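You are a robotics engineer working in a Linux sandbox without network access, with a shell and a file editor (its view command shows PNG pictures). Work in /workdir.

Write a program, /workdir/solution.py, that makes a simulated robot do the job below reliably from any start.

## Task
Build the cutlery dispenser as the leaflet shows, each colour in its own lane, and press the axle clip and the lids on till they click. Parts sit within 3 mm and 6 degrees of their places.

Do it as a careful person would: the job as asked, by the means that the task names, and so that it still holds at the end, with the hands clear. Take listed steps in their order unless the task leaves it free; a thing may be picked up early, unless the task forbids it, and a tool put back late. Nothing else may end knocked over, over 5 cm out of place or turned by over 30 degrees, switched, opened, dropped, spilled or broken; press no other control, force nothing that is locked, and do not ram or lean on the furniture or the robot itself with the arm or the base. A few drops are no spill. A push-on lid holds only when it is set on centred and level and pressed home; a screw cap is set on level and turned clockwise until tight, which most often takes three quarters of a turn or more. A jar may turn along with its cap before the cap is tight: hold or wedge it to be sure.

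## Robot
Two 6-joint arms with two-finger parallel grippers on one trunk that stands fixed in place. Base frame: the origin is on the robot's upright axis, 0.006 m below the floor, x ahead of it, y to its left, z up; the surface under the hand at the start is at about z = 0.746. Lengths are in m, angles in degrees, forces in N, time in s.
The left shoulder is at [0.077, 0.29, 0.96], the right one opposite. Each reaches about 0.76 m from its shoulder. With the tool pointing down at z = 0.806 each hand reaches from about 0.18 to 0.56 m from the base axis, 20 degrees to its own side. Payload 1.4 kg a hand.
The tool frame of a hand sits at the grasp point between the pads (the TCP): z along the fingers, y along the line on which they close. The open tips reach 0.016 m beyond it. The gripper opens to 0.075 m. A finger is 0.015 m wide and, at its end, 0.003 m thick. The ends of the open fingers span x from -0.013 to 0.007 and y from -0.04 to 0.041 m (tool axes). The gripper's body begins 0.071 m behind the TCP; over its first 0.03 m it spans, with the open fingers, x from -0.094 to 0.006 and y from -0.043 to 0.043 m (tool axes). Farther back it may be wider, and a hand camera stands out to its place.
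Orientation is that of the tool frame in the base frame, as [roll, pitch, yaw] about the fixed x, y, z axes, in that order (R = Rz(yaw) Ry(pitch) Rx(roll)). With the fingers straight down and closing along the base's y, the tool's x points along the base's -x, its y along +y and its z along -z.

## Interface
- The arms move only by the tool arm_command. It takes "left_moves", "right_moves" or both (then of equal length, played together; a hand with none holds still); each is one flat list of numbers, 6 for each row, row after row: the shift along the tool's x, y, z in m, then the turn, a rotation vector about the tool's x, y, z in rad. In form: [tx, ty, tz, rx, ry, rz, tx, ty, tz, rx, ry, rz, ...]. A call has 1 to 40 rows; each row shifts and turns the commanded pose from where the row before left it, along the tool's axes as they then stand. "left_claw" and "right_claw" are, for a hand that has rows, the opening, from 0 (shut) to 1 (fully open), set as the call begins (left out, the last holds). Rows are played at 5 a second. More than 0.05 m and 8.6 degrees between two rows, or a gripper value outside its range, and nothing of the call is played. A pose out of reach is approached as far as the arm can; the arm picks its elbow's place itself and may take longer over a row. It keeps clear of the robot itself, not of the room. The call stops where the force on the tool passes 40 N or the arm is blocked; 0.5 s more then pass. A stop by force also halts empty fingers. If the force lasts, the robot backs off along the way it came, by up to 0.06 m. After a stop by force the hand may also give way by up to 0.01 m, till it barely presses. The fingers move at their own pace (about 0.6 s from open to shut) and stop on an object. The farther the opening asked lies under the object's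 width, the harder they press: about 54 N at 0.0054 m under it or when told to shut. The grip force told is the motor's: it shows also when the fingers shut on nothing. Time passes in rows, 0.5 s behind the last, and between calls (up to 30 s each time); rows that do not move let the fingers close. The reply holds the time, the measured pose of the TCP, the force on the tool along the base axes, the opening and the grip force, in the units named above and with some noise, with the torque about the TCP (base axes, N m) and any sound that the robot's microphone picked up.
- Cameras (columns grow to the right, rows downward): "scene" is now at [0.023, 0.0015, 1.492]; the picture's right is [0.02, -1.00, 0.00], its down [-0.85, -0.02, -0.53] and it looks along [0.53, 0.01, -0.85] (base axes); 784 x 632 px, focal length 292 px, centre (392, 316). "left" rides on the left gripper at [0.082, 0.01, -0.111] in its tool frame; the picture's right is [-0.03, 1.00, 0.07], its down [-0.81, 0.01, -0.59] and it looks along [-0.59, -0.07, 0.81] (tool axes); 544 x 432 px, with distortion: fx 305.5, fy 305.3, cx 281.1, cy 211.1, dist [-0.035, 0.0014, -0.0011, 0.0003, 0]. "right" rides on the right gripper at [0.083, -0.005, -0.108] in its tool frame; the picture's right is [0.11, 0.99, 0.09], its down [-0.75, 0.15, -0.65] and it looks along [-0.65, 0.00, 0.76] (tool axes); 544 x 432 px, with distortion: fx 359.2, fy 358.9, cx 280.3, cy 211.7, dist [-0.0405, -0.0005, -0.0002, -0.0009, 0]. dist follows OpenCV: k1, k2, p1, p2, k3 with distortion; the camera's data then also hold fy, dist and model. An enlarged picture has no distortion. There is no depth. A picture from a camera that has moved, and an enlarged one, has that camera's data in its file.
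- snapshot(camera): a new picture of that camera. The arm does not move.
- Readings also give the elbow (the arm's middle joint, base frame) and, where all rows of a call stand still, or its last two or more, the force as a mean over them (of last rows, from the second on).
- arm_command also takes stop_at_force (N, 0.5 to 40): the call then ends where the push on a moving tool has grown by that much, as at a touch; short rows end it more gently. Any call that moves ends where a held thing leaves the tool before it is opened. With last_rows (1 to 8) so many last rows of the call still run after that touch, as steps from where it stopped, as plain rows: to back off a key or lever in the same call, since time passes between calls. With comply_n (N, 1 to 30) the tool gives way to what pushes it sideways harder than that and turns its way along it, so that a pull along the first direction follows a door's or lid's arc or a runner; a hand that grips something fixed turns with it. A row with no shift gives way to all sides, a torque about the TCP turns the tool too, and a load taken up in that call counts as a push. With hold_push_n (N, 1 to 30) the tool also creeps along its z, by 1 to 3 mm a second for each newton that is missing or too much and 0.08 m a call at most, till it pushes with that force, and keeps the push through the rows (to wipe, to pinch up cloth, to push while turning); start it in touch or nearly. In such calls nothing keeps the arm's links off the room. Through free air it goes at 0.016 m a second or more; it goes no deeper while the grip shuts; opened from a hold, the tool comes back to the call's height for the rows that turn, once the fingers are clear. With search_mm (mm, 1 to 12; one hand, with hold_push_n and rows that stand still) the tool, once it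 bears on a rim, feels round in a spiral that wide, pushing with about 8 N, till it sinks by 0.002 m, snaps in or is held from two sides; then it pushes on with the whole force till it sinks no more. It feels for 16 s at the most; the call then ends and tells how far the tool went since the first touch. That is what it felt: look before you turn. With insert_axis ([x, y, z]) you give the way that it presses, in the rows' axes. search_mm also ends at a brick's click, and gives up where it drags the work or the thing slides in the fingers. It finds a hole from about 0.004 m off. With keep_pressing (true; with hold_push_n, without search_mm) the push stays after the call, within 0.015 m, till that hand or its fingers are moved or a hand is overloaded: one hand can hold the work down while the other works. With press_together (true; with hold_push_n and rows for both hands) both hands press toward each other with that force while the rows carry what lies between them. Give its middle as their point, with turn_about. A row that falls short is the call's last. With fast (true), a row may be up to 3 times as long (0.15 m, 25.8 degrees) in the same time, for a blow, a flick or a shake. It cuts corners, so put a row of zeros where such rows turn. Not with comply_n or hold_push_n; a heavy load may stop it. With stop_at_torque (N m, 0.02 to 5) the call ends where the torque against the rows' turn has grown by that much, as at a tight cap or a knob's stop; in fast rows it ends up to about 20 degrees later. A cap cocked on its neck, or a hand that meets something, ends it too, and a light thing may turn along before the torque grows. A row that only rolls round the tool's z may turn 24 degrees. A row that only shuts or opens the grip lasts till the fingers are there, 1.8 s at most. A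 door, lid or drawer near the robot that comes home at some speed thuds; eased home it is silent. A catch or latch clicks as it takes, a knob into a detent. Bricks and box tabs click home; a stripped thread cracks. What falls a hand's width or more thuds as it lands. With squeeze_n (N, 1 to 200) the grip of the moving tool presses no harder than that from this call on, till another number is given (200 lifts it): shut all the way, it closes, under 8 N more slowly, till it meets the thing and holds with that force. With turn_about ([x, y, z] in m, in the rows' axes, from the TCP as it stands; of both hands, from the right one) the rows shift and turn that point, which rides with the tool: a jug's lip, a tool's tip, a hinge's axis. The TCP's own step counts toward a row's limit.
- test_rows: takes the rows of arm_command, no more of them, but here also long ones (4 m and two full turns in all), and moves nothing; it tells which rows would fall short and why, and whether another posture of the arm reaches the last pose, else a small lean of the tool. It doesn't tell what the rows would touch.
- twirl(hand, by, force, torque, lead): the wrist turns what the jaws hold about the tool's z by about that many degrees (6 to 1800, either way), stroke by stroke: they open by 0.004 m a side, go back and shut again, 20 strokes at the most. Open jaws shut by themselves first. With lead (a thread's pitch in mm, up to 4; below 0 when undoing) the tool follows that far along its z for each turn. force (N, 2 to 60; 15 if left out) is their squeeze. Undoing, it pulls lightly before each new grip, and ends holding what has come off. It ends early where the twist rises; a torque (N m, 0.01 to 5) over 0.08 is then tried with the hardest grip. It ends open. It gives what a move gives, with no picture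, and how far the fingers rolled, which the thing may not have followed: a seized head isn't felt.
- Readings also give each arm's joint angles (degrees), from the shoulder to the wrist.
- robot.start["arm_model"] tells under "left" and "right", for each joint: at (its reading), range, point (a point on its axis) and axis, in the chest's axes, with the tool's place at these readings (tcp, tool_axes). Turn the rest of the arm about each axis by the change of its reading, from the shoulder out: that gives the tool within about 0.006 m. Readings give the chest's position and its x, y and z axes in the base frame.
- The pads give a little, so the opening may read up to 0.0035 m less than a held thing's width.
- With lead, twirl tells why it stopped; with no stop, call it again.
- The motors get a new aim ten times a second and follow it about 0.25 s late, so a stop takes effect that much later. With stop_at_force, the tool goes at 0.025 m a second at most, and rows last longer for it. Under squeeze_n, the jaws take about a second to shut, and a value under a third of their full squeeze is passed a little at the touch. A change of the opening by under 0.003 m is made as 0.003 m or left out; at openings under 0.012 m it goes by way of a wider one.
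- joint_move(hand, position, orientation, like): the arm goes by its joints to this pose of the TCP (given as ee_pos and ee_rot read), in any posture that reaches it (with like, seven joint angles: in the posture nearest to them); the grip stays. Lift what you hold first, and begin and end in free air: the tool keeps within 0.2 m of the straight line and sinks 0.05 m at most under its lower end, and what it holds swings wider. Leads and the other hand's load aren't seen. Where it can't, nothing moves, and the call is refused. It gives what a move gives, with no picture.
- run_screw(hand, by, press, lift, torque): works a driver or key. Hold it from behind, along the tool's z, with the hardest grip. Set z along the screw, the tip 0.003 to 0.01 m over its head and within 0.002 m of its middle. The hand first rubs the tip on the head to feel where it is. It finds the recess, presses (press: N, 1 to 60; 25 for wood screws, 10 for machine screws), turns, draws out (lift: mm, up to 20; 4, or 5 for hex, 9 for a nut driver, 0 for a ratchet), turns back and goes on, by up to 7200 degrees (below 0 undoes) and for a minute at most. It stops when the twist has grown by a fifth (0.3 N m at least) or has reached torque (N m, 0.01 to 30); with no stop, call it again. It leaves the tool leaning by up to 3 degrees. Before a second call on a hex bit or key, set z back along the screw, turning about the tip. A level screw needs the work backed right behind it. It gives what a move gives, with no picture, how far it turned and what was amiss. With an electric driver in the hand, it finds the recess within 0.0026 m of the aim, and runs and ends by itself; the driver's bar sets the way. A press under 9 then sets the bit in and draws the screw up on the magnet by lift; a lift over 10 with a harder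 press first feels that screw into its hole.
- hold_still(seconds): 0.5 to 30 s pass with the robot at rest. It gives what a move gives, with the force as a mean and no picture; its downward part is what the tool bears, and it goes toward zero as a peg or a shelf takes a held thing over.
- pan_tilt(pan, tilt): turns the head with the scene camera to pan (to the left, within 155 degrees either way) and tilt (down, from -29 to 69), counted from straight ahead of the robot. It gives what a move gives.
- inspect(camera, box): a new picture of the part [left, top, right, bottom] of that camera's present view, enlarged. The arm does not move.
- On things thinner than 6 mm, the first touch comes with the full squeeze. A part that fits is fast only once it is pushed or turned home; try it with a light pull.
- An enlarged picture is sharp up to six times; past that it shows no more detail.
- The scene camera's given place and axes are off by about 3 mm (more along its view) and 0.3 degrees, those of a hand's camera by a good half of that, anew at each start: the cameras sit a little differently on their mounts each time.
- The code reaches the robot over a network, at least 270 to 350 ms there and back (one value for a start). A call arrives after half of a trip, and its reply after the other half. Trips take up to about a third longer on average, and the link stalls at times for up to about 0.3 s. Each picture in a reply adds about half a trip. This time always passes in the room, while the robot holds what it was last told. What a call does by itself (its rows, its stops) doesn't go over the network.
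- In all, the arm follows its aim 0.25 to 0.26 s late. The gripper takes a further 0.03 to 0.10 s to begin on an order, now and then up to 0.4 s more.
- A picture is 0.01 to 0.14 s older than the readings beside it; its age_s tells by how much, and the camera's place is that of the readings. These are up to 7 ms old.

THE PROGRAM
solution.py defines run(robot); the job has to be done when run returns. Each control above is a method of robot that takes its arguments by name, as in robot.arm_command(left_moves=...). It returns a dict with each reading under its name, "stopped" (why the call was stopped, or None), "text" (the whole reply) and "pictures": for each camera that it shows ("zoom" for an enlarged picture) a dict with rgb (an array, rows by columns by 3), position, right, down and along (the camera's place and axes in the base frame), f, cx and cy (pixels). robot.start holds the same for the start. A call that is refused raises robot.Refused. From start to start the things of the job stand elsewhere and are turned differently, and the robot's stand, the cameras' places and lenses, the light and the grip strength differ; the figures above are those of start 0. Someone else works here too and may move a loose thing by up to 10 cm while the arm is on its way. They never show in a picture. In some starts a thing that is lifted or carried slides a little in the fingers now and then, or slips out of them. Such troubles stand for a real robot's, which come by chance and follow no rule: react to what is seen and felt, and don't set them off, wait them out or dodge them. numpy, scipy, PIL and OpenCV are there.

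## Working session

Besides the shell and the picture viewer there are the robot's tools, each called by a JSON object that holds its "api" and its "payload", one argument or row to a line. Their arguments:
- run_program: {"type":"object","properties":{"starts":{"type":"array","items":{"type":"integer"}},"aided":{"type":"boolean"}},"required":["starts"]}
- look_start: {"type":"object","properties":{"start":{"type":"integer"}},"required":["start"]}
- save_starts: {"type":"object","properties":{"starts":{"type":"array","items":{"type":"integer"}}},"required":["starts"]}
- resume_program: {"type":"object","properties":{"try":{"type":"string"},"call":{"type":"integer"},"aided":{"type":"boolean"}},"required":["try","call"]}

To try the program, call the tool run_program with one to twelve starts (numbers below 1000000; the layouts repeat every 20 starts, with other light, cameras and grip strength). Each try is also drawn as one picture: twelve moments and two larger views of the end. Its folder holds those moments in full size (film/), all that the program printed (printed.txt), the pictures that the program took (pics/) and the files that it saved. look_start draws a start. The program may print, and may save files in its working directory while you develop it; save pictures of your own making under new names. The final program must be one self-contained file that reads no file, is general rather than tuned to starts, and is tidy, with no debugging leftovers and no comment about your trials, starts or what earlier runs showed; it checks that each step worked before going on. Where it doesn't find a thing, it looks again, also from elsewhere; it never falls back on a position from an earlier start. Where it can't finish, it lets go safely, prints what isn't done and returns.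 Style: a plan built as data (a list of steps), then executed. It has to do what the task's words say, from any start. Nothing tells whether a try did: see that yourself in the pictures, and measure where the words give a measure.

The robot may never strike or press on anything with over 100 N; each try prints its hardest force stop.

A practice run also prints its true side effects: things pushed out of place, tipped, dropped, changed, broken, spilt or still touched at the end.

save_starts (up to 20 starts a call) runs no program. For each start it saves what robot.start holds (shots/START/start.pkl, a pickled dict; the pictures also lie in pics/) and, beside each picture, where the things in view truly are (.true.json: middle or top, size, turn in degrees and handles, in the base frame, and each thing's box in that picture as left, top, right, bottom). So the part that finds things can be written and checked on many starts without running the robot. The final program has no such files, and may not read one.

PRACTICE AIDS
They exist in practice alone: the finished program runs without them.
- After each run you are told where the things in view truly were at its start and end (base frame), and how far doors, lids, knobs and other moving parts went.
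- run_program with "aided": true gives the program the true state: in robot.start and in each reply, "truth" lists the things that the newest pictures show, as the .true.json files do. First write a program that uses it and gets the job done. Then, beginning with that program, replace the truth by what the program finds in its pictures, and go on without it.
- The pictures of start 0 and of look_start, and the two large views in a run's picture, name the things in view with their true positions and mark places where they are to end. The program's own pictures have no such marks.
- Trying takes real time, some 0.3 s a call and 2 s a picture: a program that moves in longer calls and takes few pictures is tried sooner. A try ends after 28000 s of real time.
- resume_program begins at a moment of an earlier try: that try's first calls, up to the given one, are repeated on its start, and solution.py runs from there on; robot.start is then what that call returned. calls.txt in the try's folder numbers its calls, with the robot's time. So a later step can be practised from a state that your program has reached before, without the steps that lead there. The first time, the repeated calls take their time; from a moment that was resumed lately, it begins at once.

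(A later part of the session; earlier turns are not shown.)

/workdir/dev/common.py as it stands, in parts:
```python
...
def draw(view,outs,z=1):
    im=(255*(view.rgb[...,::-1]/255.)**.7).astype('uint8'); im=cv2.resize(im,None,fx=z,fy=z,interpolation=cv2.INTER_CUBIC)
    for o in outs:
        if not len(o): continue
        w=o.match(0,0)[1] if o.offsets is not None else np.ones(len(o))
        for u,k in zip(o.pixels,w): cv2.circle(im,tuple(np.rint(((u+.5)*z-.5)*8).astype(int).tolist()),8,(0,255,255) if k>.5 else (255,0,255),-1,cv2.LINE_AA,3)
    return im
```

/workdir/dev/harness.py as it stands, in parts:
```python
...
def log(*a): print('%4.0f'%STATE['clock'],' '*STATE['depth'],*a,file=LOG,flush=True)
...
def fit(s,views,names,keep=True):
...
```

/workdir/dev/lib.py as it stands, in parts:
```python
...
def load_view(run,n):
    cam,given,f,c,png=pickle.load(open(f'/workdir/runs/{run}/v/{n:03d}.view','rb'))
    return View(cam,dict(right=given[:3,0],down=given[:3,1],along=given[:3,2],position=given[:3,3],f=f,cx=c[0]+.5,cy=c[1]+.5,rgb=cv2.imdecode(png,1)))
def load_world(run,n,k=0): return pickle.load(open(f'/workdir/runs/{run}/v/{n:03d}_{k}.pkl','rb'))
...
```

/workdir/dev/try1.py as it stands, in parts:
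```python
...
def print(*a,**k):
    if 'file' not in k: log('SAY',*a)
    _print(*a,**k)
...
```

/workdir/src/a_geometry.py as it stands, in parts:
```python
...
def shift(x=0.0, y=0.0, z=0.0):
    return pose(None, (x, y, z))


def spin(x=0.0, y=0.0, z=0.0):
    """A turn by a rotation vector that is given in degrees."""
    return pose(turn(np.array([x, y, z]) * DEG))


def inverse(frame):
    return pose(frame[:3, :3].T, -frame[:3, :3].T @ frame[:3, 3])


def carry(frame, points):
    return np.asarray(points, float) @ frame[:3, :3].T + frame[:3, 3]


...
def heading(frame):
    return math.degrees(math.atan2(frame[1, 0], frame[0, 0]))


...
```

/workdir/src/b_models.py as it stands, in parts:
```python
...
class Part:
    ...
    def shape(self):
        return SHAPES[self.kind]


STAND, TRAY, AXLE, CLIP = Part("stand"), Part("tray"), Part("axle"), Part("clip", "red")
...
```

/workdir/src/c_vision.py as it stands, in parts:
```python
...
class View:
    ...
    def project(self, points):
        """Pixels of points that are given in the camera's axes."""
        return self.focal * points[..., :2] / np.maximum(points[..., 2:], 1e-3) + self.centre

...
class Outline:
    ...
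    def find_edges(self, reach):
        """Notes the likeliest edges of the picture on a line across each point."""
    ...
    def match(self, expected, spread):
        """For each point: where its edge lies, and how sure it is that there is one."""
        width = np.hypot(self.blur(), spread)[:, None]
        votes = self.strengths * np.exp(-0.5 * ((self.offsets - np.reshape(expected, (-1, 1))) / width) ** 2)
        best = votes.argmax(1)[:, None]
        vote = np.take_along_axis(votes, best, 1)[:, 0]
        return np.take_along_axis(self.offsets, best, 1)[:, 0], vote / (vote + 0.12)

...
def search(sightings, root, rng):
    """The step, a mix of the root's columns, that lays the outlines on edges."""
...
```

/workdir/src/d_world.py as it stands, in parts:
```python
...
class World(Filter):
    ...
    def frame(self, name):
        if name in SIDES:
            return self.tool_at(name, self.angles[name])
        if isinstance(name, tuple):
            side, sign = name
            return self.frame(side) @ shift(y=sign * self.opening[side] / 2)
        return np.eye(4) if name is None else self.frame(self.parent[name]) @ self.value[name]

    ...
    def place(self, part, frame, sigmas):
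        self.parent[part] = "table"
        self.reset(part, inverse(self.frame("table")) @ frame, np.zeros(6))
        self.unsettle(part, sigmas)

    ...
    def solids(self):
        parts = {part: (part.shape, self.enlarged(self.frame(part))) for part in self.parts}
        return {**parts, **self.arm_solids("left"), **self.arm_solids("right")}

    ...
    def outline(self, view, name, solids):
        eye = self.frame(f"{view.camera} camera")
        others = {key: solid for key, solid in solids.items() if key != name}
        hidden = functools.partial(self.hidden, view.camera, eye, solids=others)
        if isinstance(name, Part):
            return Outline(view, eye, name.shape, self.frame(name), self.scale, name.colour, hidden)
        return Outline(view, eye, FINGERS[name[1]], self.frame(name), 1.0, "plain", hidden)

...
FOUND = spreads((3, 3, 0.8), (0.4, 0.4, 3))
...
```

View /workdir/tmp/m.jpg

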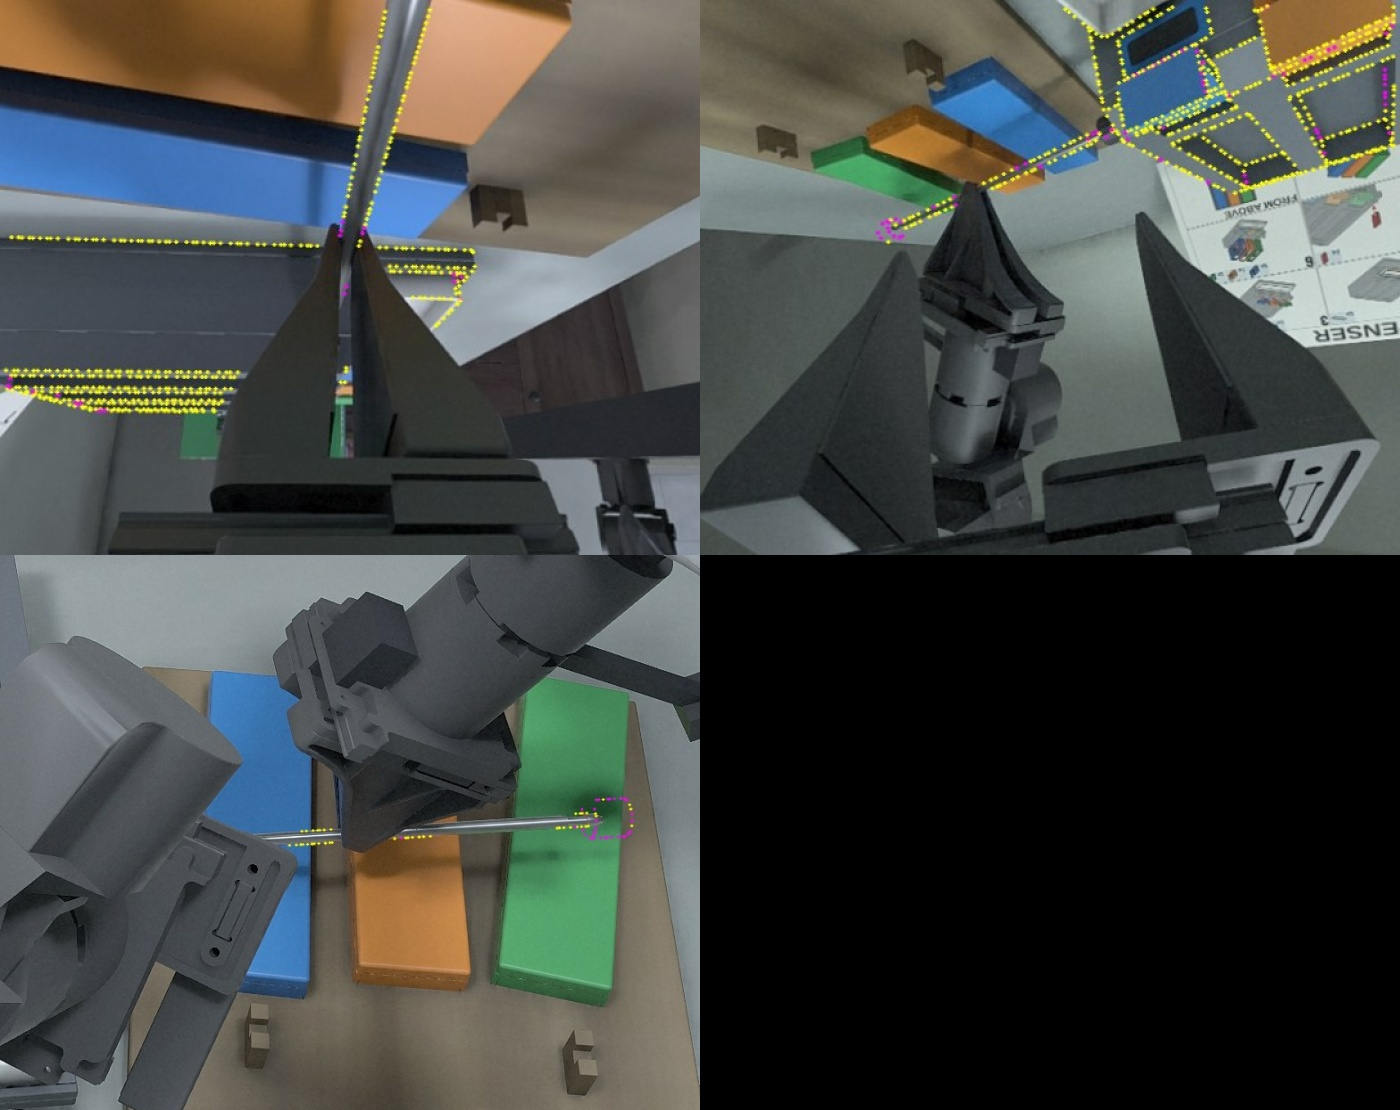

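```bash
cd /workdir && grep -h "fit.* axle 0" runs/030_start46/log.txt | head -8 | sed -E 's/ +/ /g' | cut -c1-90; for s in 41 43 47 48 51 52 57 58 59; do grep -h "fit #[0-9]* axle 0" runs/030_start$s/log.txt | head -1| sed -E 's/ +/ /g' | cut -c1-60; done; sed -n 128,185p src/c_vision.py; sed -n 172,229p src/a_geometry.py
```

```text
 5 fit #17 axle 0.74 (s0.80/287) d4.6 a0.5
 179 fit #28 stand 0.87 (r0.87/150) d3.9 a0.4, blue lid 0.83, axle 0.65
 182 fit #29 stand 0.84 (r0.85/113) d0.6 a0.0, blue lid 0.81, axle 0.58
 564 fit #102 axle 0.82 (r0.84/78) d0.2 a0.5
 567 fit #103 axle 0.78 (r0.78/90) d0.8 a0.1
 570 fit #104 axle 0.56 (r0.57/109) d0.3 a0.0
 612 fit #105 axle 0.63 (s0.70/88 r0.78/77 l0.70/79) d4.3 a0.3
 612 fit #105 axle 0.63 (s0.69/85 r0.79/78 l0.69/79) d4.4 a0.2
 533 fit #99 axle 0.84 (r0.85/89) d1.0 a0.4
 526 fit #105 axle 0.83 (r0.84/100) d1.7 a0.2
 642 fit #118 axle 0.86 (r0.86/62) d0.3 a0.6
 622 fit #119 axle 0.84 (r0.84/76) d0.6 a0.3
1403 fit #261 axle 0.63 (r0.62/69) d0.6 a0.2
 593 fit #116 axle 0.85 (r0.85/67) d1.4 a0.1
 684 fit #125 axle 0.76 (r0.76/82) d0.5 a0.5
 5 fit #20 axle 0.82 (s0.83/313) d7.2 a3.5
 554 fit #95 axle 0.86 (r0.86/80) d2.5 a0.1
    def find_edges(self, reach):
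        """Notes the likeliest edges of the picture on a line across each point."""
        steps = np.arange(-reach - 3, reach + 4)
        line = self.pixels[:, None] + steps[:, None] * self.across[:, None]
        contrast = self._contrast(line, slice(None), (-2, 0, 2))
        if self.bar.any():
            contrast[self.bar > 0] = self._bar_contrast(line, self.bar > 0)
        before, here, after = contrast[:, 1:-3], contrast[:, 2:-2], contrast[:, 3:-1]
        strongest = cv2.dilate(contrast, np.ones((1, 7), np.uint8))[:, 2:-2]
        strength = ((here >= before) & (here > after)) * ramp(here, 0.12, 0.6) * ramp(here / (strongest + 1e-6), 0.2, 0.7)
        tint = read_at(self.view.tint(self.colour), line)
        inner, outer = tint[:, 1:-5], tint[:, 5:-1]
        strength *= 0.05 + 0.95 * np.where(self.rim[:, None], np.maximum(inner, tint[:, :-6]), np.maximum(inner, outer))
        offsets = steps[3:-3] + 0.5 * (before - after) / np.minimum(before - 2 * here + after, -1e-6)
        best = np.argsort(-strength * (1 - 0.5 * np.abs(steps[3:-3]) / reach), axis=1)[:, :4]
        self.offsets = np.clip(np.take_along_axis(offsets, best, 1), -reach - 1, reach + 1)
        self.strengths = np.take_along_axis(strength, best, 1)

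    def _contrast(self, line, which, sideways, inward=0.0):
        line = line[which] - np.reshape(inward, (-1, 1, 1)) * self.across[which, None]
        profile = np.mean([read_at(self.view.tone, line + k * self.along[which, None]) for k in sideways], axis=0)
        return np.linalg.norm(profile[:, 2:] - profile[:, :-2], axis=2)

    def _bar_contrast(self, line, which):
        """A shiny rod's outline is faint: it shows as a streaked band of known width on calm ground."""
        width = self.bar[which]

        def streaks(*depths):
            return np.mean([np.tanh(self._contrast(line, which, range(-6, 7, 3), depth) / 0.7) for depth in depths], axis=0)

        borders, inside = streaks(0, width), streaks(*np.outer(np.linspace(0.1, 0.9, 7), width))
        return np.maximum(0.4 * borders + inside - 0.8 * streaks(-3.5, -2.5, width + 2.5, width + 3.5) - 0.3, 0)

    def blur(self):
        """How far, in pixels, a true edge may lie from the model's."""
        return np.hypot(0.7, 0.25 * MM / self.pixel_size)

    def match(self, expected, spread):
        """For each point: where its edge lies, and how sure it is that there is one."""
        width = np.hypot(self.blur(), spread)[:, None]
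        votes = self.strengths * np.exp(-0.5 * ((self.offsets - np.reshape(expected, (-1, 1))) / width) ** 2)
        best = votes.argmax(1)[:, None]
        vote = np.take_along_axis(votes, best, 1)[:, 0]
        return np.take_along_axis(self.offsets, best, 1)[:, 0], vote / (vote + 0.12)

    def evidence(self, motion, spread):
        """What the edges tell of the shape's motion and growth: information, its pull, and the match."""
        offsets, sureness = self.match(self.slope @ motion, spread)
        weighted = self.slope.T * (0.3 * sureness / (self.blur() ** 2 + spread ** 2))
        information = weighted @ self.slope
        # However many points agree, model and lens leave some doubt about the whole.
        middle = self.points.mean(0)
        floor = math.hypot(0.12 * MM, 0.25 * np.median(self.pixel_size))
        extent = np.linalg.norm(self.points - middle, axis=1).mean()
        root = np.diag([1.0] * 6 + [1.5 * floor / extent])
        root[:6, :6] = twists(shift(*middle)) * np.repeat([floor, floor / extent], 3)
        softening = np.linalg.inv(np.eye(7) + information @ root @ root.T)
        return softening @ information, softening @ weighted @ offsets, np.average(sureness, weights=self.worth)
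class Shape(Solid):
    """A solid with sample points along its edges and along closed lines drawn on it."""

    def __init__(self, pieces, lines=(), spacing=2.0):
        super().__init__(pieces)
        lines = [np.asarray(line, float) * MM for line in lines]
        self.corners = np.vstack(self.pieces + lines)
        self.spacing = spacing * MM
        edges, first = [], 0
        for piece, faces in zip(self.pieces, self.faces):
            on_face = np.abs(piece @ faces[:, :3].T + faces[:, 3]) < 1e-7
            for a, b in itertools.combinations(range(len(piece)), 2):
                shared = np.flatnonzero(on_face[a] & on_face[b])
                if len(shared) == 2:
                    edges.append((first + a, first + b, faces[shared, :3]))
            first += len(piece)
        for line in lines:
            edges += [(first + i, first + (i + 1) % len(line), np.zeros((2, 3))) for i in range(len(line))]
            first += len(line)
        ends = np.array([edge[:2] for edge in edges])
        spans = self.corners[ends[:, 1]] - self.corners[ends[:, 0]]
        counts = np.maximum(1, np.linalg.norm(spans, axis=1) / self.spacing).astype(int)
        edge = np.repeat(np.arange(len(edges)), counts)
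        share = np.concatenate([(np.arange(count) + 0.5) / count for count in counts])
        points = self.corners[ends[edge, 0]] + share[:, None] * spans[edge]
        tangents = unit(spans)[edge]
        normals = np.array([entry[2] for entry in edges])[edge]
        filled = self._filled_around(points, tangents, normals[:, 0])
        drawn = ~normals.any((1, 2))
        keep = drawn | ((filled < 0.9) & (np.abs(filled - 0.5) > 0.03))
        normals[filled > 0.5] = 0
        self.edge, self.ends, self.share = edge[keep], ends[edge][keep], share[keep]
        self.points, self.tangents, self.normals = points[keep], tangents[keep], normals[keep]
        self.smooth = (self.normals[:, 0] * self.normals[:, 1]).sum(1) > 0.85
        lengths = np.linalg.norm(spans, axis=1)[self.edge]
        self.shaft = ((lengths > 0.1) & self.smooth) * 2 * np.hypot(self.points[:, 0], self.points[:, 2])
        self.emphasis = np.minimum(1, np.minimum(0.03 / lengths, (lengths / 0.004) ** 3))
        self.rank = np.arange(len(self.points)) * 0.618034 % 1
        self.probes = np.vstack([self.points[self.rank < spacing / 9], np.unique(np.vstack(self.pieces), axis=0)])

    def clearance(self, other, frames, enough):
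        """How far another shape keeps off, up to enough, at each of these frames in this one's axes."""
        room = np.full(len(frames), enough)
        near = self.distance(frames[:, :3, :3] @ other.middle + frames[:, :3, 3]) < 1.1 * other.radius + enough
        if near.any():
            for solid, probes, moves in ((self, other.probes, frames[near]),
                                         (other, self.probes, np.linalg.inv(frames[near]))):
                points = probes @ moves[:, :3, :3].transpose(0, 2, 1) + moves[:, None, :3, 3]
                distances = solid.distance(points.reshape(-1, 3)).reshape(len(moves), -1)
                room[near] = np.minimum(room[near], distances.min(1))
        return room

    def _filled_around(self, points, tangents, across):
        """The share of a small circle round each edge point that lies in the solid."""
        third = np.cross(tangents, across)
        angles = (np.arange(24) + 0.5) * 15 * DEG
        return np.mean([self.distance(points + 0.1 * MM * (math.cos(a) * across + math.sin(a) * third)) < 0
                        for a in angles], axis=0)
```

```bash
cd /workdir && cat > tmp/ax.py <<'E'
exec(open('/workdir/dev/lib.py').read())
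ims=[]
for run in sorted(os.path.basename(d) for d in glob.glob('runs/030*')+glob.glob('runs/027*')):
    for f in sorted(glob.glob(f'runs/{run}/v/0[012]*_0.pkl')):
        n=int(f[-9:-6]); names,w=load_world(run,n)
        if names==[AXLE]: break
    else: continue
    v=load_view(run,n); F=w.frame(AXLE); out=[]
    mid=shift(*AXLE.shape.middle*w.scale)
    for G in (F,F@mid@spin(z=180)@inverse(mid)):
        w.place(AXLE,G,FOUND); sc=w.fit([v],[AXLE])[AXLE]; out.append(round(float(sc),2))
        if '46' in run:
            o=w.outline(v,AXLE,w.solids()); o.find_edges(5); ims.append(draw(v,[o])[220:420])
    print(run,n,out,round(heading(F)))
cv2.imwrite('tmp/m.jpg',np.vstack(ims))
E
python3 tmp/ax.py
```

```text
027_start20 17 [0.86, 0.59] 180
027_start24 18 [0.81, 0.67] 0
027_start29 17 [0.8, 0.67] 10
027_start33 16 [0.79, 0.7] 3
027_start34 19 [0.76, 0.64] -8
027_start35 16 [0.74, 0.63] 3
030_start41 16 [0.81, 0.61] 3
030_start43 18 [0.78, 0.65] 2
030_start46 17 [0.74, 0.79] 174
030_start47 16 [0.68, 0.75] 168
030_start48 16 [0.8, 0.73] -3
030_start51 16 [0.78, 0.6] -25
030_start52 16 [0.8, 0.69] -2
030_start57 16 [0.8, 0.73] -6
030_start58 20 [0.81, 0.69] -8
030_start59 16 [0.79, 0.65] -1
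```

View /workdir/tmp/m.jpg

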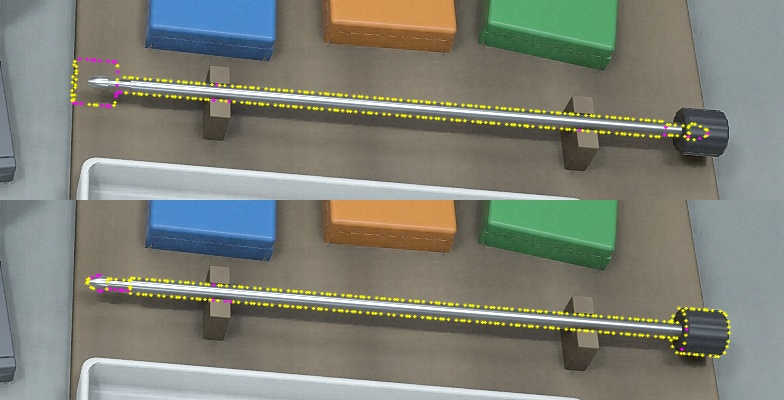

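```bash
cd /workdir && cat > tmp/ax.py <<'E'
exec(open('/workdir/dev/lib.py').read())
for run in sorted(os.path.basename(d) for d in glob.glob('runs/030*')+glob.glob('runs/027*')):
    for f in sorted(glob.glob(f'runs/{run}/v/0[012]*_0.pkl')):
        n=int(f[-9:-6]); names,w=load_world(run,n)
        if names==[AXLE]: break
    else: continue
    v=load_view(run,n); w.fit([v],[AXLE]); F=w.frame(AXLE); out=[]
    mid=shift(*AXLE.shape.middle*w.scale)
    for G in (F,F@mid@spin(z=180)@inverse(mid)):
        w.place(AXLE,G,FOUND); sc=w.fit([v],[AXLE])[AXLE]
        o=w.outline(v,AXLE,w.solids()); o.find_edges(5); s=o.match(0,.5)[1]; head=(AXLE.shape.points[o.chosen,1]<=0)&o.rim
        px=np.rint(v.project(carry(inverse(w.frame('scene camera'))@w.frame(AXLE),AXLE.shape.pieces[0]*w.scale))).astype(np.int32)
        m=cv2.fillConvexPoly(np.zeros(v.rgb.shape[:2],np.uint8),cv2.convexHull(px),1)>0
        out.append('%.2f head %.2f V%3.0f S%.2f'%(sc,s[head].mean(),v.hsv[2][m].mean(),v.hsv[1][m].mean()))
    print(run,out)
E
python3 tmp/ax.py
```

```text
027_start20 ['0.86 head 0.84 V 49 S0.11', '0.59 head 0.08 V101 S0.14']
027_start24 ['0.80 head 0.79 V 53 S0.19', '0.68 head 0.27 V101 S0.17']
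027_start29 ['0.80 head 0.76 V 43 S0.11', '0.62 head 0.40 V104 S0.27']
027_start33 ['0.79 head 0.78 V 48 S0.16', '0.70 head 0.32 V103 S0.17']
027_start34 ['0.77 head 0.77 V 27 S0.15', '0.63 head 0.48 V 54 S0.27']
027_start35 ['0.75 head 0.80 V 39 S0.21', '0.63 head 0.42 V 97 S0.27']
030_start41 ['0.81 head 0.80 V 30 S0.16', '0.62 head 0.30 V 76 S0.22']
030_start43 ['0.78 head 0.75 V 37 S0.28', '0.66 head 0.34 V 84 S0.15']
030_start46 ['0.75 head 0.47 V 91 S0.21', '0.79 head 0.82 V 49 S0.16']
030_start47 ['0.68 head 0.51 V 77 S0.38', '0.76 head 0.80 V 35 S0.15']
030_start48 ['0.80 head 0.81 V 36 S0.13', '0.72 head 0.46 V 81 S0.31']
030_start51 ['0.78 head 0.82 V 36 S0.13', '0.61 head 0.30 V 71 S0.27']
030_start52 ['0.80 head 0.82 V 45 S0.14', '0.69 head 0.39 V 96 S0.27']
030_start57 ['0.79 head 0.80 V 37 S0.14', '0.73 head 0.47 V 74 S0.29']
030_start58 ['0.82 head 0.83 V 44 S0.12', '0.70 head 0.40 V 92 S0.30']
030_start59 ['0.79 head 0.80 V 37 S0.19', '0.69 head 0.41 V 93 S0.26']
```

```bash
cd /workdir && ./lg 030_start51 372 457 'settled' | cut -c1-120 | head -60
```

```text
 374 mv l 2 F [0 -1 2] 
 374 close_on left orange lever grip([-36 0 -3] z[0.42 0 -0.91] c0.1)
 376 fingers (0, 200) 0.037 53.9
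 376 lift left
 378 mv l 2 T0 F [0 0 -2] [-134.8 344.2 -35.8 0.3 -0.8 19.2]
 379 mv l 2 T0 F [0 0 -3] [-138.4 343.4 -25 0.2 0 19.3]
 382 mv l 3 T0 F [0 -1 -2] [-137.4 343.9 -3.2 0.3 -0.2 19.3]
 382 insert left orange lever
 390 mv l 33 F [-2 -2 7] [-10 7.2 39.7 4.7 1.8 0]
 390 post_lookout left orange lever 0.0000
 396 mv r 17 F [0 1 2] 
 396 fit #60 stand 0.77 (r0.77/566 l0.80/632) d1.0 a0.1, green lev 0.65, tray 0.80
 396 fit #60 orange le 0.12 (r0.25/41 l0.20/79) d0.0 a0.0
 396 fit #60 orange le 0.38 (r0.32/42 l0.42/60) d0.0 a0.0
 396 watch [-12 5.7 39.9 4.7 1.8 -0.3] sd [1.7 0.8 2 0.9 2.6 1]
 402 mv l 4 F [-3 -2 11] [-12.2 5.7 38.8 4.7 1.6 -0.3]
 402 fit #62 stand 0.77 (r0.76/566 l0.80/628) d0.1 a0.0, green lev 0.65, tray 0.78
 402 fit #62 orange le 0.25 (r0.22/41 l0.29/68) d0.0 a0.0
 402 fit #62 orange le 0.40 (r0.34/42 l0.44/61) d0.0 a0.0
 402 watch [-12.5 5.6 39.2 4.6 1.5 -0.3] sd [1.7 0.8 2.1 0.9 2.6 1]
 405 mv l 2 F [-4 -1 13] [-13 5.4 38.2 4.9 1.4 -0.4]
 407 mv l 2 F [-8 2 13] [-13.4 5.3 37.6 5.6 1 -0.2]
 409 mv l 2 F [-8 2 13] [-13.7 4.8 37.2 6.2 0.7 -0.1]
 411 mv l 2 F [-8 4 14] [-14.2 4.5 36.4 7.1 0.2 -0.2]
 413 mv l 2 F [-8 3 15] [-13.8 3.6 36.8 7.7 -0.4 0.1]
 414 mv l 2 F [-10 2 17] [-13.8 3.1 36.4 7.6 -0.4 0]
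 414 fit #64 stand 0.76 (r0.77/564 l0.79/634) d0.2 a0.0, tray 0.76, green lev 0.84
 414 fit #64 orange le 0.29 (r0.23/42 l0.37/68) d0.0 a0.0
 414 fit #64 orange le 0.44 (r0.33/42 l0.52/61) d0.0 a0.0
 414 watch [-13.9 3.1 37.9 7.6 -0.6 -0.1] sd [1.7 0.9 2.1 0.9 2.7 1]
 418 mv l 2 F [-11 3 18] [-14.2 1.8 37.6 7.5 -0.2 -1.1]
 420 mv l 2 F [-12 2 17] [-14.6 1.8 37.3 6.5 0.6 -0.9]
 422 mv l 2 F [-10 2 17] [-13.6 3.6 37.2 7 0.1 -0.1]
 424 mv l 2 F [-11 3 17] [-13.4 3.9 37.2 7 0.1 0.4]
 426 mv l 2 F [-10 3 17] [-13 3.6 37.4 7.4 -0.3 0.3]
 428 mv l 2 F [-10 2 16] [-12.8 3.7 37.5 7.7 -0.5 0.3]
 428 fit #66 stand 0.76 (r0.77/563 l0.79/628) d0.3 a0.0, tray 0.77, green lev 0.85
 428 fit #66 orange le 0.31 (r0.27/43 l0.38/67) d0.0 a0.0
 428 fit #66 orange le 0.42 (r0.34/43 l0.48/61) d0.0 a0.0
 428 watch [-14 2.2 37.9 7.7 -0.6 0.1] sd [1.8 0.9 2.2 0.9 2.7 1]
 431 mv l 2 F [-11 0 18] [-14.3 1.1 37.4 7.5 -0.3 -0.5]
 433 mv l 2 F [-12 2 19] [-14.9 0.1 37.2 7.1 0 -0.9]
 435 mv l 2 F [-12 3 20] [-15.1 -0.2 37 6.7 0.3 -0.9]
 437 mv l 2 F [-10 1 20] [-15.4 -0.2 36.7 6.3 0.6 -0.9]
 439 mv l 2 F [-12 2 21] [-15.5 -0.2 36.6 6.1 0.8 -0.7]
 441 mv l 2 F [-12 3 18] [-15.5 -0.1 36.4 5.9 0.9 -0.7]
 444 mv l 7 T0 F [-10 0 24] [-15.2 1.2 35.6 4.2 1.6 -1]
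 446 mv l 7 T0 F [-7 4 13] [18.7 -14.1 35.3 3.2 -5.7 0.7]
 450 mv l 8 T0 F [-5 -1 18] [16.8 -14.9 33.2 2.5 -5 0.1]
 450 slide_in left orange lever 0.0000
 452 mv l 6 T0 F [4 -3 -2] [-1.6 5.6 6.3 -0.5 2 0.6]
 456 mv l 3 T0 F [0 0 4] [6.7 -4.4 -15.2 -0.1 -1.3 -0.2]
 456 centre left orange lever
 456 fit #68 stand 0.29 (l0.27/620) d0.0 a0.0, green lev 0.13, tray 0.24
 456 fit #68 stand 0.29 (l0.27/564) d0.0 a0.0
 456 fit #68 stand 0.37 (l0.36/647) d0.0 a0.0
 456 SAY put in the orange lever: the stand is not where it was
 456 recover
```

```bash
cd /workdir && ./vw 030_start51 2 620 60 61
```

```text
(no output)
```

View /workdir/tmp/m.jpg

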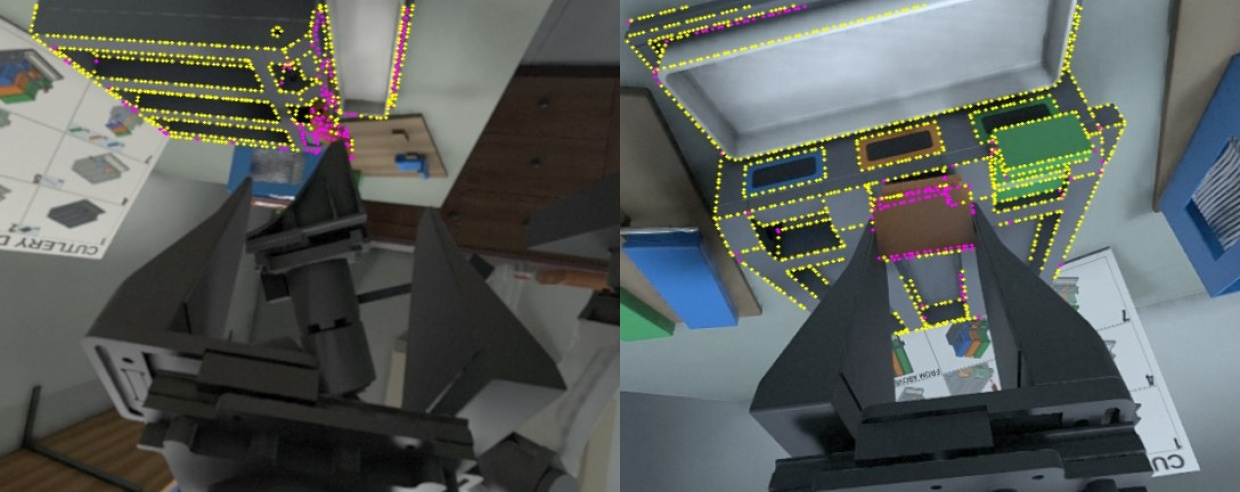

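```bash
cd /workdir && cat > dev/ws.py <<'E'
import glob,re,sys
for f in sorted(sum([glob.glob(f'/workdir/runs/{p}*/log.txt') for p in sys.argv[1:]],[])):
    L=open(f).read().split('\n'); out=[]
    for i,l in enumerate(L):
        if ' watch ' in l:
            m=[re.search(r'fit #\d+ (\D+) (\d\.\d\d)',x) for x in L[i-2:i]]; m=[x for x in m if x]
            if len(m)<2 or m[0][1]!=m[1][1]: out.append('%s:none'%l.split()[0]); continue
            s=max(float(x[2]) for x in m)
            if s<.62: out.append('%s:%s%.2f'%(l.split()[0],m[0][1][-3:],s))
    print(f.split('/')[3],len(out),*out[:9])
E
python3 dev/ws.py 027 030; ./lg 030_start41 680 998 'settled|mv|fit|withdraw|take_st' | cut -c1-140 | head -70
```

```text
027_start20 2 581:lip0.55 593:lip0.57
027_start24 0
027_start29 1 243:lev0.58
027_start33 3 280: le0.60 291: le0.61 294: le0.60
027_start34 8 760:aga0.56 764:aga0.57 772:aga0.55 784:aga0.57 800:aga0.61 805:aga0.55 809:aga0.59 814:aga0.60
027_start35 0
030_start41 1 912:lip0.60
030_start43 0
030_start45 0
030_start46 24 634:xle0.60 649:xle0.56 772:xle0.58 1464:xle0.49 1469:xle0.47 1483:xle0.54 1497:xle0.51 1527:xle0.54 1533:xle0.55
030_start47 0
030_start48 0
030_start51 5 396: le0.38 402: le0.40 414: le0.44 428: le0.42 488: le0.59
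030_start52 0
030_start56 0
030_start57 0
030_start58 0
030_start59 1 375: le0.57
 680 find_again axle
 680 SEATED axle True [0.2 -1 -0.3 0.5 0.1 0.3] true [0 -1.1 0 0 20.2 0]
 680 CHECKPOINT snap_on_clip call 283
 680 snap_on clip
 680 fetch clip
 690 grasp clip right 0.2 grip([-3 0 28] z[0 0 -1] c0.0)
 705 close_on right clip grip([-3 0 28] z[0 0 -1] c0.0)
 707 fingers (0, 200) 0.0061 57.8
 707 lift right
 713 set_down right [340 -250 752]
 725 watch [-209.6 -351.7 -31.9 -2.9 1.4 123.6] sd [2 1.6 2 1.1 1 0.9]
 732 let_go right table
 733 fingers (np.float64(0.01794119871209409),) 0.0183 0.0
 745 grasp clip left 0.6 grip([2 0 28] z[0.71 0 -0.71] c1.1)
 766 close_on left clip grip([2 0 28] z[0.71 0 -0.71] c1.1)
 767 fingers (0, 200) 0.0055 58.4
 767 lift left
 774 insert left clip
 786 post_lookout left clip 0.0000
 792 watch [-2.3 -2.3 34.7 -0.9 0.4 -1.9] sd [0.6 0.4 0.5 0.6 1.3 0.8]
 796 watch [0.5 2.1 17.1 0 0.1 -0.9] sd [0.5 0.3 0.5 0.5 1.1 0.7]
 800 watch [0.6 0.2 17 -0.7 -0.2 -1.1] sd [0.5 0.3 0.5 0.4 1 0.6]
 806 slide_in left clip 0.0050
 817 watch [0.9 0.4 9 -0.3 -0.4 0] sd [0.6 0.3 0.4 0.4 1 0.5]
 823 watch [0.8 3.3 28.3 0.4 -0.2 0.6] sd [0.5 0.3 0.4 0.4 0.9 0.5]
 827 watch [0.9 1.8 18.3 0.2 -0.3 0.2] sd [0.5 0.3 0.4 0.4 0.9 0.5]
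 831 watch [0 -0.3 17 -0.1 -0.1 -0.5] sd [0.5 0.3 0.4 0.3 0.9 0.4]
 837 slide_in left clip 0.0050
 849 watch [1.3 0.1 8.5 0.8 -0.5 0.2] sd [0.6 0.3 0.4 0.3 1 0.4]
 853 watch [0.4 0.5 28.6 -0.2 -0.2 0.5] sd [0.5 0.3 0.4 0.3 0.9 0.4]
 858 watch [0.1 0.3 17.5 -0.1 0.1 0.3] sd [0.5 0.3 0.4 0.3 0.9 0.4]
 864 slide_in left clip 0.0050
 876 watch [-0.2 -0.3 1.2 0 0.8 0.8] sd [0.6 0.3 0.4 0.3 1 0.4]
 880 watch [-1.5 -0.1 1.8 0.1 1.5 0.2] sd [0.7 0.3 0.4 0.3 1 0.4]
 885 watch [-0.2 -0.4 1 0 1.1 -0.1] sd [1.4 0.3 0.7 0.5 2.7 0.6]
 898 watch [0.7 0.2 2.5 0.1 1.1 -0.3] sd [1.1 0.4 0.6 0.5 2 0.6]
 912 watch [1 0.3 3.7 0.6 2.3 -0.1] sd [1 0.3 0.6 0.4 1.8 0.5]
 929 slide_in left clip 0.0050
 929 bear_down left [514 119 845] [0.02 0 0.03]
 931 push l [0 0 -4] F [-5.3, 0.7, 4.8] tip [509.5 119.4 812.9] rot [-0.2 1.3 0.5] [-7.3 2.2 1.1 0.4 1.4 -0.2]
 933 push l [0 0 -9] F [-6.1, 1.8, 11.8] tip [508.9 120.3 811.5] rot [-0.7 1.2 0.7] [-7.8 3.2 -0.3 0.9 1.3 0]
 935 push l [0 0 -14] F [-7.2, 2.0, 16.8] tip [508.4 120.3 810.3] rot [-0.6 1.6 1] [-8.4 3.2 -1.5 0.9 1.6 -0.3]
 937 push l [0 0 -19] F [-7.0, 1.6, 20.7] tip [507.7 120.4 809.5] rot [-0.8 1.7 0.5] [-9.2 3.4 -2.3 0.7 1.8 0.2]
 939 push l [0 0 -24] F [-7.9, 1.1, 24.7] tip [504.6 122.2 803.4] rot [-1.3 2.7 1.2] [-12.3 5.5 -8.4 1.5 2.8 0]
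 941 push l [0 0 -28] F [0.7, -1.8, 20.0] tip [503.1 122.8 806.6] rot [-0.7 1.8 0.7] [-13.6 6.1 -5.1 0.8 1.8 -0.1]
 943 push l [0 0 -32] F [-8.7, 0.8, 29.2] tip [501.5 123.8 800.4] rot [-1.3 3 1.5] [-15.4 7.2 -11.4 1.7 3.1 -0.2]
 946 push l [0 0 0] F [-6.9, -0.7, 4.0] tip [510.8 120.5 812.8] rot [0.6 -2.1 -0.9] [-5.8 3.3 1 0.8 0.9 0]
 946 SAY snap on the clip: the clip did not click
 946 recover
 947 fingers (0, 200) 0.0055 57.6
 950 TEXT ['heard: pop'] None
 950 snap_on clip
 950 fetch clip
 950 insert left clip
 952 post_lookout left clip 0.0000
 954 watch [14.4 -9.7 46.6 -1.9 -4.4 -0.9] sd [0.5 0.3 0.4 0.4 1.1 0.5]
 959 watch [7.2 -6 29.8 -1.4 -2.3 0] sd [0.5 0.3 0.4 0.4 0.9 0.5]
 972 watch [0.9 -0.5 19 0 -0.6 -0.2] sd [0.5 0.3 0.4 0.3 0.9 0.5]
 976 watch [0.2 0 18 0.1 -0.4 -0.3] sd [0.5 0.3 0.4 0.3 0.9 0.5]
 982 slide_in left clip 0.0050
 990 TEXT ['heard: snap'] None
 990 bear_down left [511 119 845] [0.02 0 0.03]
 992 push l [0 0 0] F [-2.7, -0.8, 5.2] tip [513.9 118 813.8] rot [0 -0.2 -0.2] [0 -0.5 1.7 -0.1 0.4 1.1]
 992 let_go left stand
 994 fingers (np.float64(0.01794396794305991),) 0.0174 0.1
 996 CHECKPOINT put_in_blue magazine call 442
 996 put_in blue magazine
 996 fetch blue magazine
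```

```bash
cd /workdir && ./lg 030_start41 800 817 'settled|stand' | cut -c1-110 | tail -14;  ./lg 030_start41 859 877 'settled|stand' | cut -c1-110; ./lg 030_start41 977 990 'settled|stand' | cut -c1-110; grep -n " 87[0-9]\." runs/030_start41/calls.txt; grep -n " 81[0-9]\." runs/030_start41/calls.txt
```

```text
 800 fit #132 clip 0.74 (r0.77/32 l0.74/63) d0.3 a1.4
 800 watch [0.6 0.2 17 -0.7 -0.2 -1.1] sd [0.5 0.3 0.5 0.4 1 0.6]
 804 mv l 2 T0 F [0 0 2] [0.1 1 12.2 -1 0.1 0.3]
 806 mv l 2 T0 F [-1 0 2] [0.3 1 9.7 -0.8 0.1 0]
 806 slide_in left clip 0.0050
 808 mv l 2 T0 F [-2 2 4] [1.1 0.6 9.2 -0.8 0 0]
 810 mv l 2 T0 F [-3 2 6] [1 0.3 8.8 -1 0.1 0.2]
 812 mv l 2 T1 F [-6 2 6] [1.1 0.1 8.7 -1.3 0.1 0.8]
 813 mv l 2 T2 F [-4 1 8] [0.7 1.3 8 -0.6 0.1 -0.1]
 815 mv l 2 T2 F [-4 3 8] [0.7 -0.7 8.2 -0.8 0.1 -0.5]
 817 mv l 2 T2 F [-4 1 8] [1.8 2.8 8.4 -0.3 -0.2 0.6]
 817 fit #134 clip 0.70 (r0.66/21 l0.71/61) d0.2 a0.4
 817 fit #134 clip 0.72 (r0.70/20 l0.71/64) d0.5 a0.9
 817 watch [0.9 0.4 9 -0.3 -0.4 0] sd [0.6 0.3 0.4 0.4 1 0.5]
 863 mv l 2 T0 F [0 0 2] [0.9 -0.5 12.8 -0.2 0.2 0.4]
 864 mv l 2 T0 F [-1 1 1] [0.2 -0.3 9.1 -0.2 0.4 0.5]
 864 slide_in left clip 0.0050
 866 mv l 2 T0 F [-2 0 4] [1.9 -1.1 9.5 -0.3 0.1 0.4]
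 868 mv l 2 T0 F [-6 1 5] [1.5 -0.7 8.7 -0.1 0.2 0.3]
 870 mv l 2 T1 F [-4 0 7] [1.5 -0.7 8.6 -0.1 0.2 0.3]
 872 mv l 2 T2 F [-2 -1 6] [0.8 -0.2 8 0.1 0.4 0.2]
 874 mv l 2 T2 F [-5 3 7] [0.4 -2.2 7.8 -0.4 0.4 0]
 876 mv l 2 T2 F [-4 -1 7] [0.9 -0.4 7.7 -0.2 0.3 0.5]
 876 fit #148 clip 0.73 (r0.71/13 l0.76/61) d0.3 a0.1
 876 fit #148 clip 0.76 (r0.81/12 l0.75/61) d1.1 a0.3
 876 watch [-0.2 -0.3 1.2 0 0.8 0.8] sd [0.6 0.3 0.4 0.3 1 0.4]
 980 mv l 2 T0 F [-1 0 2] [4.2 -2.5 15.1 -0.3 -1 -0.3]
 982 mv l 2 T0 F [0 1 1] [1.1 -0.7 9.5 0.2 -0.1 -0.3]
 982 slide_in left clip 0.0050
 984 mv l 2 T0 F [-4 1 4] [1.1 -0.6 9.1 0.2 -0.1 -0.3]
 986 mv l 2 T0 F [-4 1 5] [0.8 -0.6 8.8 0.2 0 -0.2]
 988 mv l 2 T1 F [-6 2 6] [0.7 -0.4 8.5 -0.1 -0.1 0.7]
 990 TEXT ['heard: snap'] None
 990 mv l 2 T2 F [-5 0 9] [-0.6 -0.2 1.3 0 0.5 1]
 990 bear_down left [511 119 845] [0.02 0 0.03]
370:370 870.0 s arm_command
371:371 871.8 s arm_command
372:372 873.8 s arm_command
373:373 875.6 s arm_command
374:374 876.2 s snapshot
375:375 876.9 s snapshot
335:335 811.5 s arm_command
336:336 813.4 s arm_command
337:337 815.2 s arm_command
338:338 817.1 s arm_command
339:339 817.6 s snapshot
340:340 818.6 s snapshot
```

```bash
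cd /workdir && cat > tmp/z.py <<'E'
exec(open('/workdir/dev/lib.py').read())
ims=[]
for n in (133,135,141,143,149):
    v=load_view('030_start41',n)
    if v.camera=='left': ims.append(cv2.resize((255*(v.rgb[70:170,235:315]/255)**.6).astype('uint8'),None,fx=4,fy=4,interpolation=cv2.INTER_CUBIC))
cv2.imwrite('tmp/m.jpg',np.hstack(ims)[...,::-1])
E
python3 tmp/z.py; cat > solution.py <<'E'
def run(robot):
    for c in ('right','left'):
        r=robot.snapshot(camera=c); print([l[:60] for l in r['text'].split('\n') if 'heard' in l], list(r)[:30] if c=='left' else '')
    r=robot.hold_still(seconds=1); print([l[:60] for l in r['text'].split('\n') if 'heard' in l])
E
```

```text
(no output)
```

View /workdir/tmp/m.jpg

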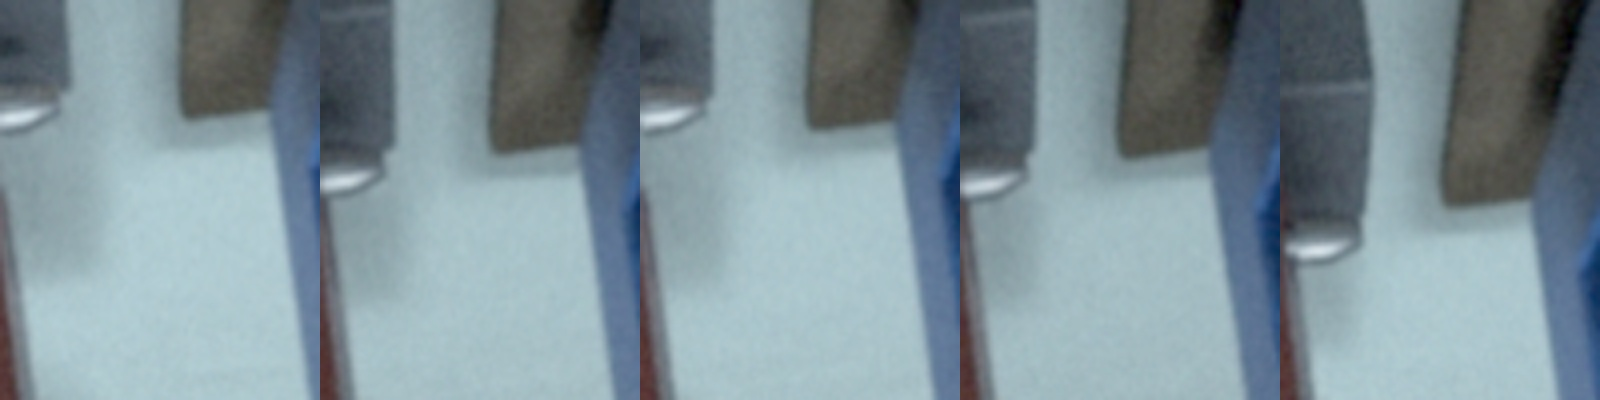

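{"api": "resume_program", "payload": {
  "try": "030_start41",
  "call": 373
}}

```text
start 41: the program ran to its end; ended at 879 s after 3 calls; force stops 0; side effects: dispenser clip is still touched; picture: runs/031_start41/film.png
truly, at the start (base frame, m): dispenser stand middle [0.599, 0.009, 0.788], turned -88.0 degrees; catch tray middle [0.344, -0.311, 0.768], turned 96.0 degrees; green lever middle [0.375, 0.253, 0.773], turned -80.0 degrees; green magazine middle [0.569, 0.266, 0.812], turned -87.0 degrees; orange lever middle [0.394, 0.179, 0.773], turned -74.0 degrees; orange magazine middle [0.554, 0.365, 0.812], turned -82.0 degrees; blue lever middle [0.367, 0.366, 0.773], turned -78.0 degrees; blue magazine middle [0.561, 0.193, 0.812], turned 93.0 degrees; lever axle middle [0.405, -0.327, 0.774], turned -177.0 degrees; green magazine lid middle [0.526, -0.422, 0.765], turned 93.0 degrees; orange magazine lid middle [0.538, -0.344, 0.765], turned 101.0 degrees; blue magazine lid middle [0.527, -0.227, 0.765], turned 88.0 degrees; axle clip middle [0.345, -0.438, 0.778], turned 93.0 degrees; axle board middle [0.47, -0.323, 0.762], turned -87.0 degrees; magazine board middle [0.491, 0.273, 0.756], turned -87.0 degrees
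truly, at the end (base frame, m): dispenser stand middle [0.599, 0.009, 0.788], turned -88.0 degrees; catch tray middle [0.482, -0.006, 0.767], turned -87.0 degrees; green lever middle [0.52, 0.064, 0.823], turned -88.0 degrees; green magazine middle [0.571, 0.263, 0.812], turned -85.0 degrees; orange lever middle [0.522, -0.003, 0.823], turned -88.0 degrees; orange magazine middle [0.554, 0.361, 0.812], turned -80.0 degrees; blue lever middle [0.525, -0.072, 0.823], turned -88.0 degrees; blue magazine middle [0.565, 0.19, 0.812], turned 94.0 degrees; lever axle middle [0.54, -0.003, 0.814], turned -178.0 degrees; green magazine lid middle [0.523, -0.422, 0.765], turned 93.0 degrees; orange magazine lid middle [0.536, -0.345, 0.765], turned 100.0 degrees; blue magazine lid middle [0.525, -0.228, 0.765], turned 88.0 degrees; axle clip middle [0.536, 0.111, 0.828], turned -82.0 degrees; magazine board middle [0.494, 0.267, 0.756], turned -86.0 degrees; axle board middle [0.468, -0.323, 0.762], turned -87.0 degrees; cutlery dispenser leaflet middle [0.901, -0.112, 0.88], turned -88.0 degrees
[] 
[] ['stopped', 'text', 'taken', 'pictures']
[]
```

```bash
cd /workdir && ./lg 030_start41 733 792 'stand|lid|lever' | cut -c1-100 | head -24; cat > tmp/z.py <<'E'
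exec(open('/workdir/dev/lib.py').read())
ims=[]
for n in (129,131,135,149):
    v=load_view('030_start41',n)
    if v.camera=='left': ims.append(cv2.resize((255*(v.rgb[90:260,190:290]/255)**.6).astype('uint8'),None,fx=3,fy=3,interpolation=cv2.INTER_CUBIC))
cv2.imwrite('tmp/m.jpg',np.hstack(ims)[...,::-1])
E
python3 tmp/z.py
```

```text
 733 fingers (np.float64(0.01794119871209409),) 0.0183 0.0
 737 mv r 10 F [1 0 -1] 
 737 take_stock
 745 mv r 25 F [0 0 -3] 
 745 grasp clip left 0.6 grip([2 0 28] z[0.71 0 -0.71] c1.1)
 757 mv l 30 F [0 0 1] 
 757 fit #125 clip 0.85 (l0.84/75) d2.3 a4.6
 760 mv l 2 F [-2 2 2] 
 760 fit #126 clip 0.78 (l0.76/79) d0.4 a1.5
 763 mv l 4 F [0 0 1] 
 763 fit #127 clip 0.67 (l0.66/75) d1.0 a1.0
 766 mv l 2 F [0 -2 2] 
 766 settled 0.77
 766 close_on left clip grip([2 0 28] z[0.71 0 -0.71] c1.1)
 767 fingers (0, 200) 0.0055 58.4
 767 lift left
 769 mv l 2 T0 F [0 0 -2] [-209.9 -356.8 -35.7 -0.5 -0.6 -62.8]
 771 mv l 1 T0 F [0 -1 -2] [-209.5 -358.1 -23.3 -0.5 -0.5 -62.8]
 773 mv l 2 T0 F [-1 0 -2] [-210.2 -356.2 -4.9 -0.5 -0.5 -62.8]
 774 mv l 1 T0 F [-1 0 -2] [-210 -357.2 6 -0.4 -0.4 -62.8]
 774 insert left clip
 786 mv l 40 F [1 -2 2] [1.1 -1.5 33 -0.5 -0.1 -0.2]
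 786 post_lookout left clip 0.0000
 792 mv r 20 F [-5 -3 -1] 
```

View /workdir/tmp/m.jpg

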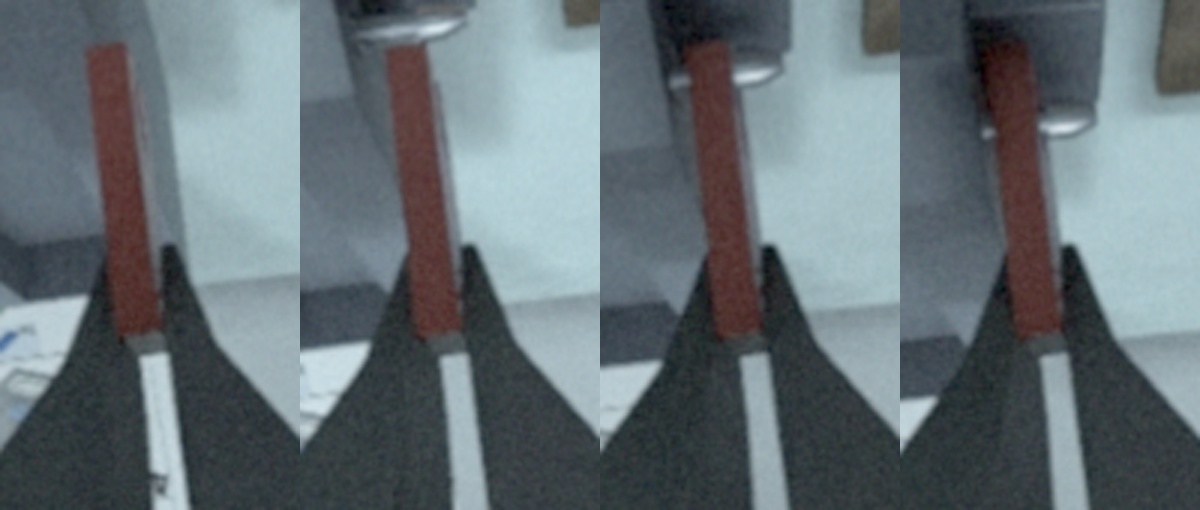

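```bash
cd /workdir && grep -E " (76[67]|77[34]|800)\." runs/030_start41/calls.txt; cat > solution.py <<'E'
def run(robot):
    r=robot.snapshot(camera='left')
    for t in r['truth']:
        if 'clip' in t['name']: print({k:t[k] for k in t if k!='box'})
    print(robot.start.get('left_ee_rot'))
    robot.inspect(camera='left',box=[160,90,330,230])
    robot.inspect(camera='right',box=[200,70,350,190])
E
```

```text
315 767.3 s arm_command
319 774.5 s arm_command
328 800.4 s arm_command
329 800.9 s snapshot
```

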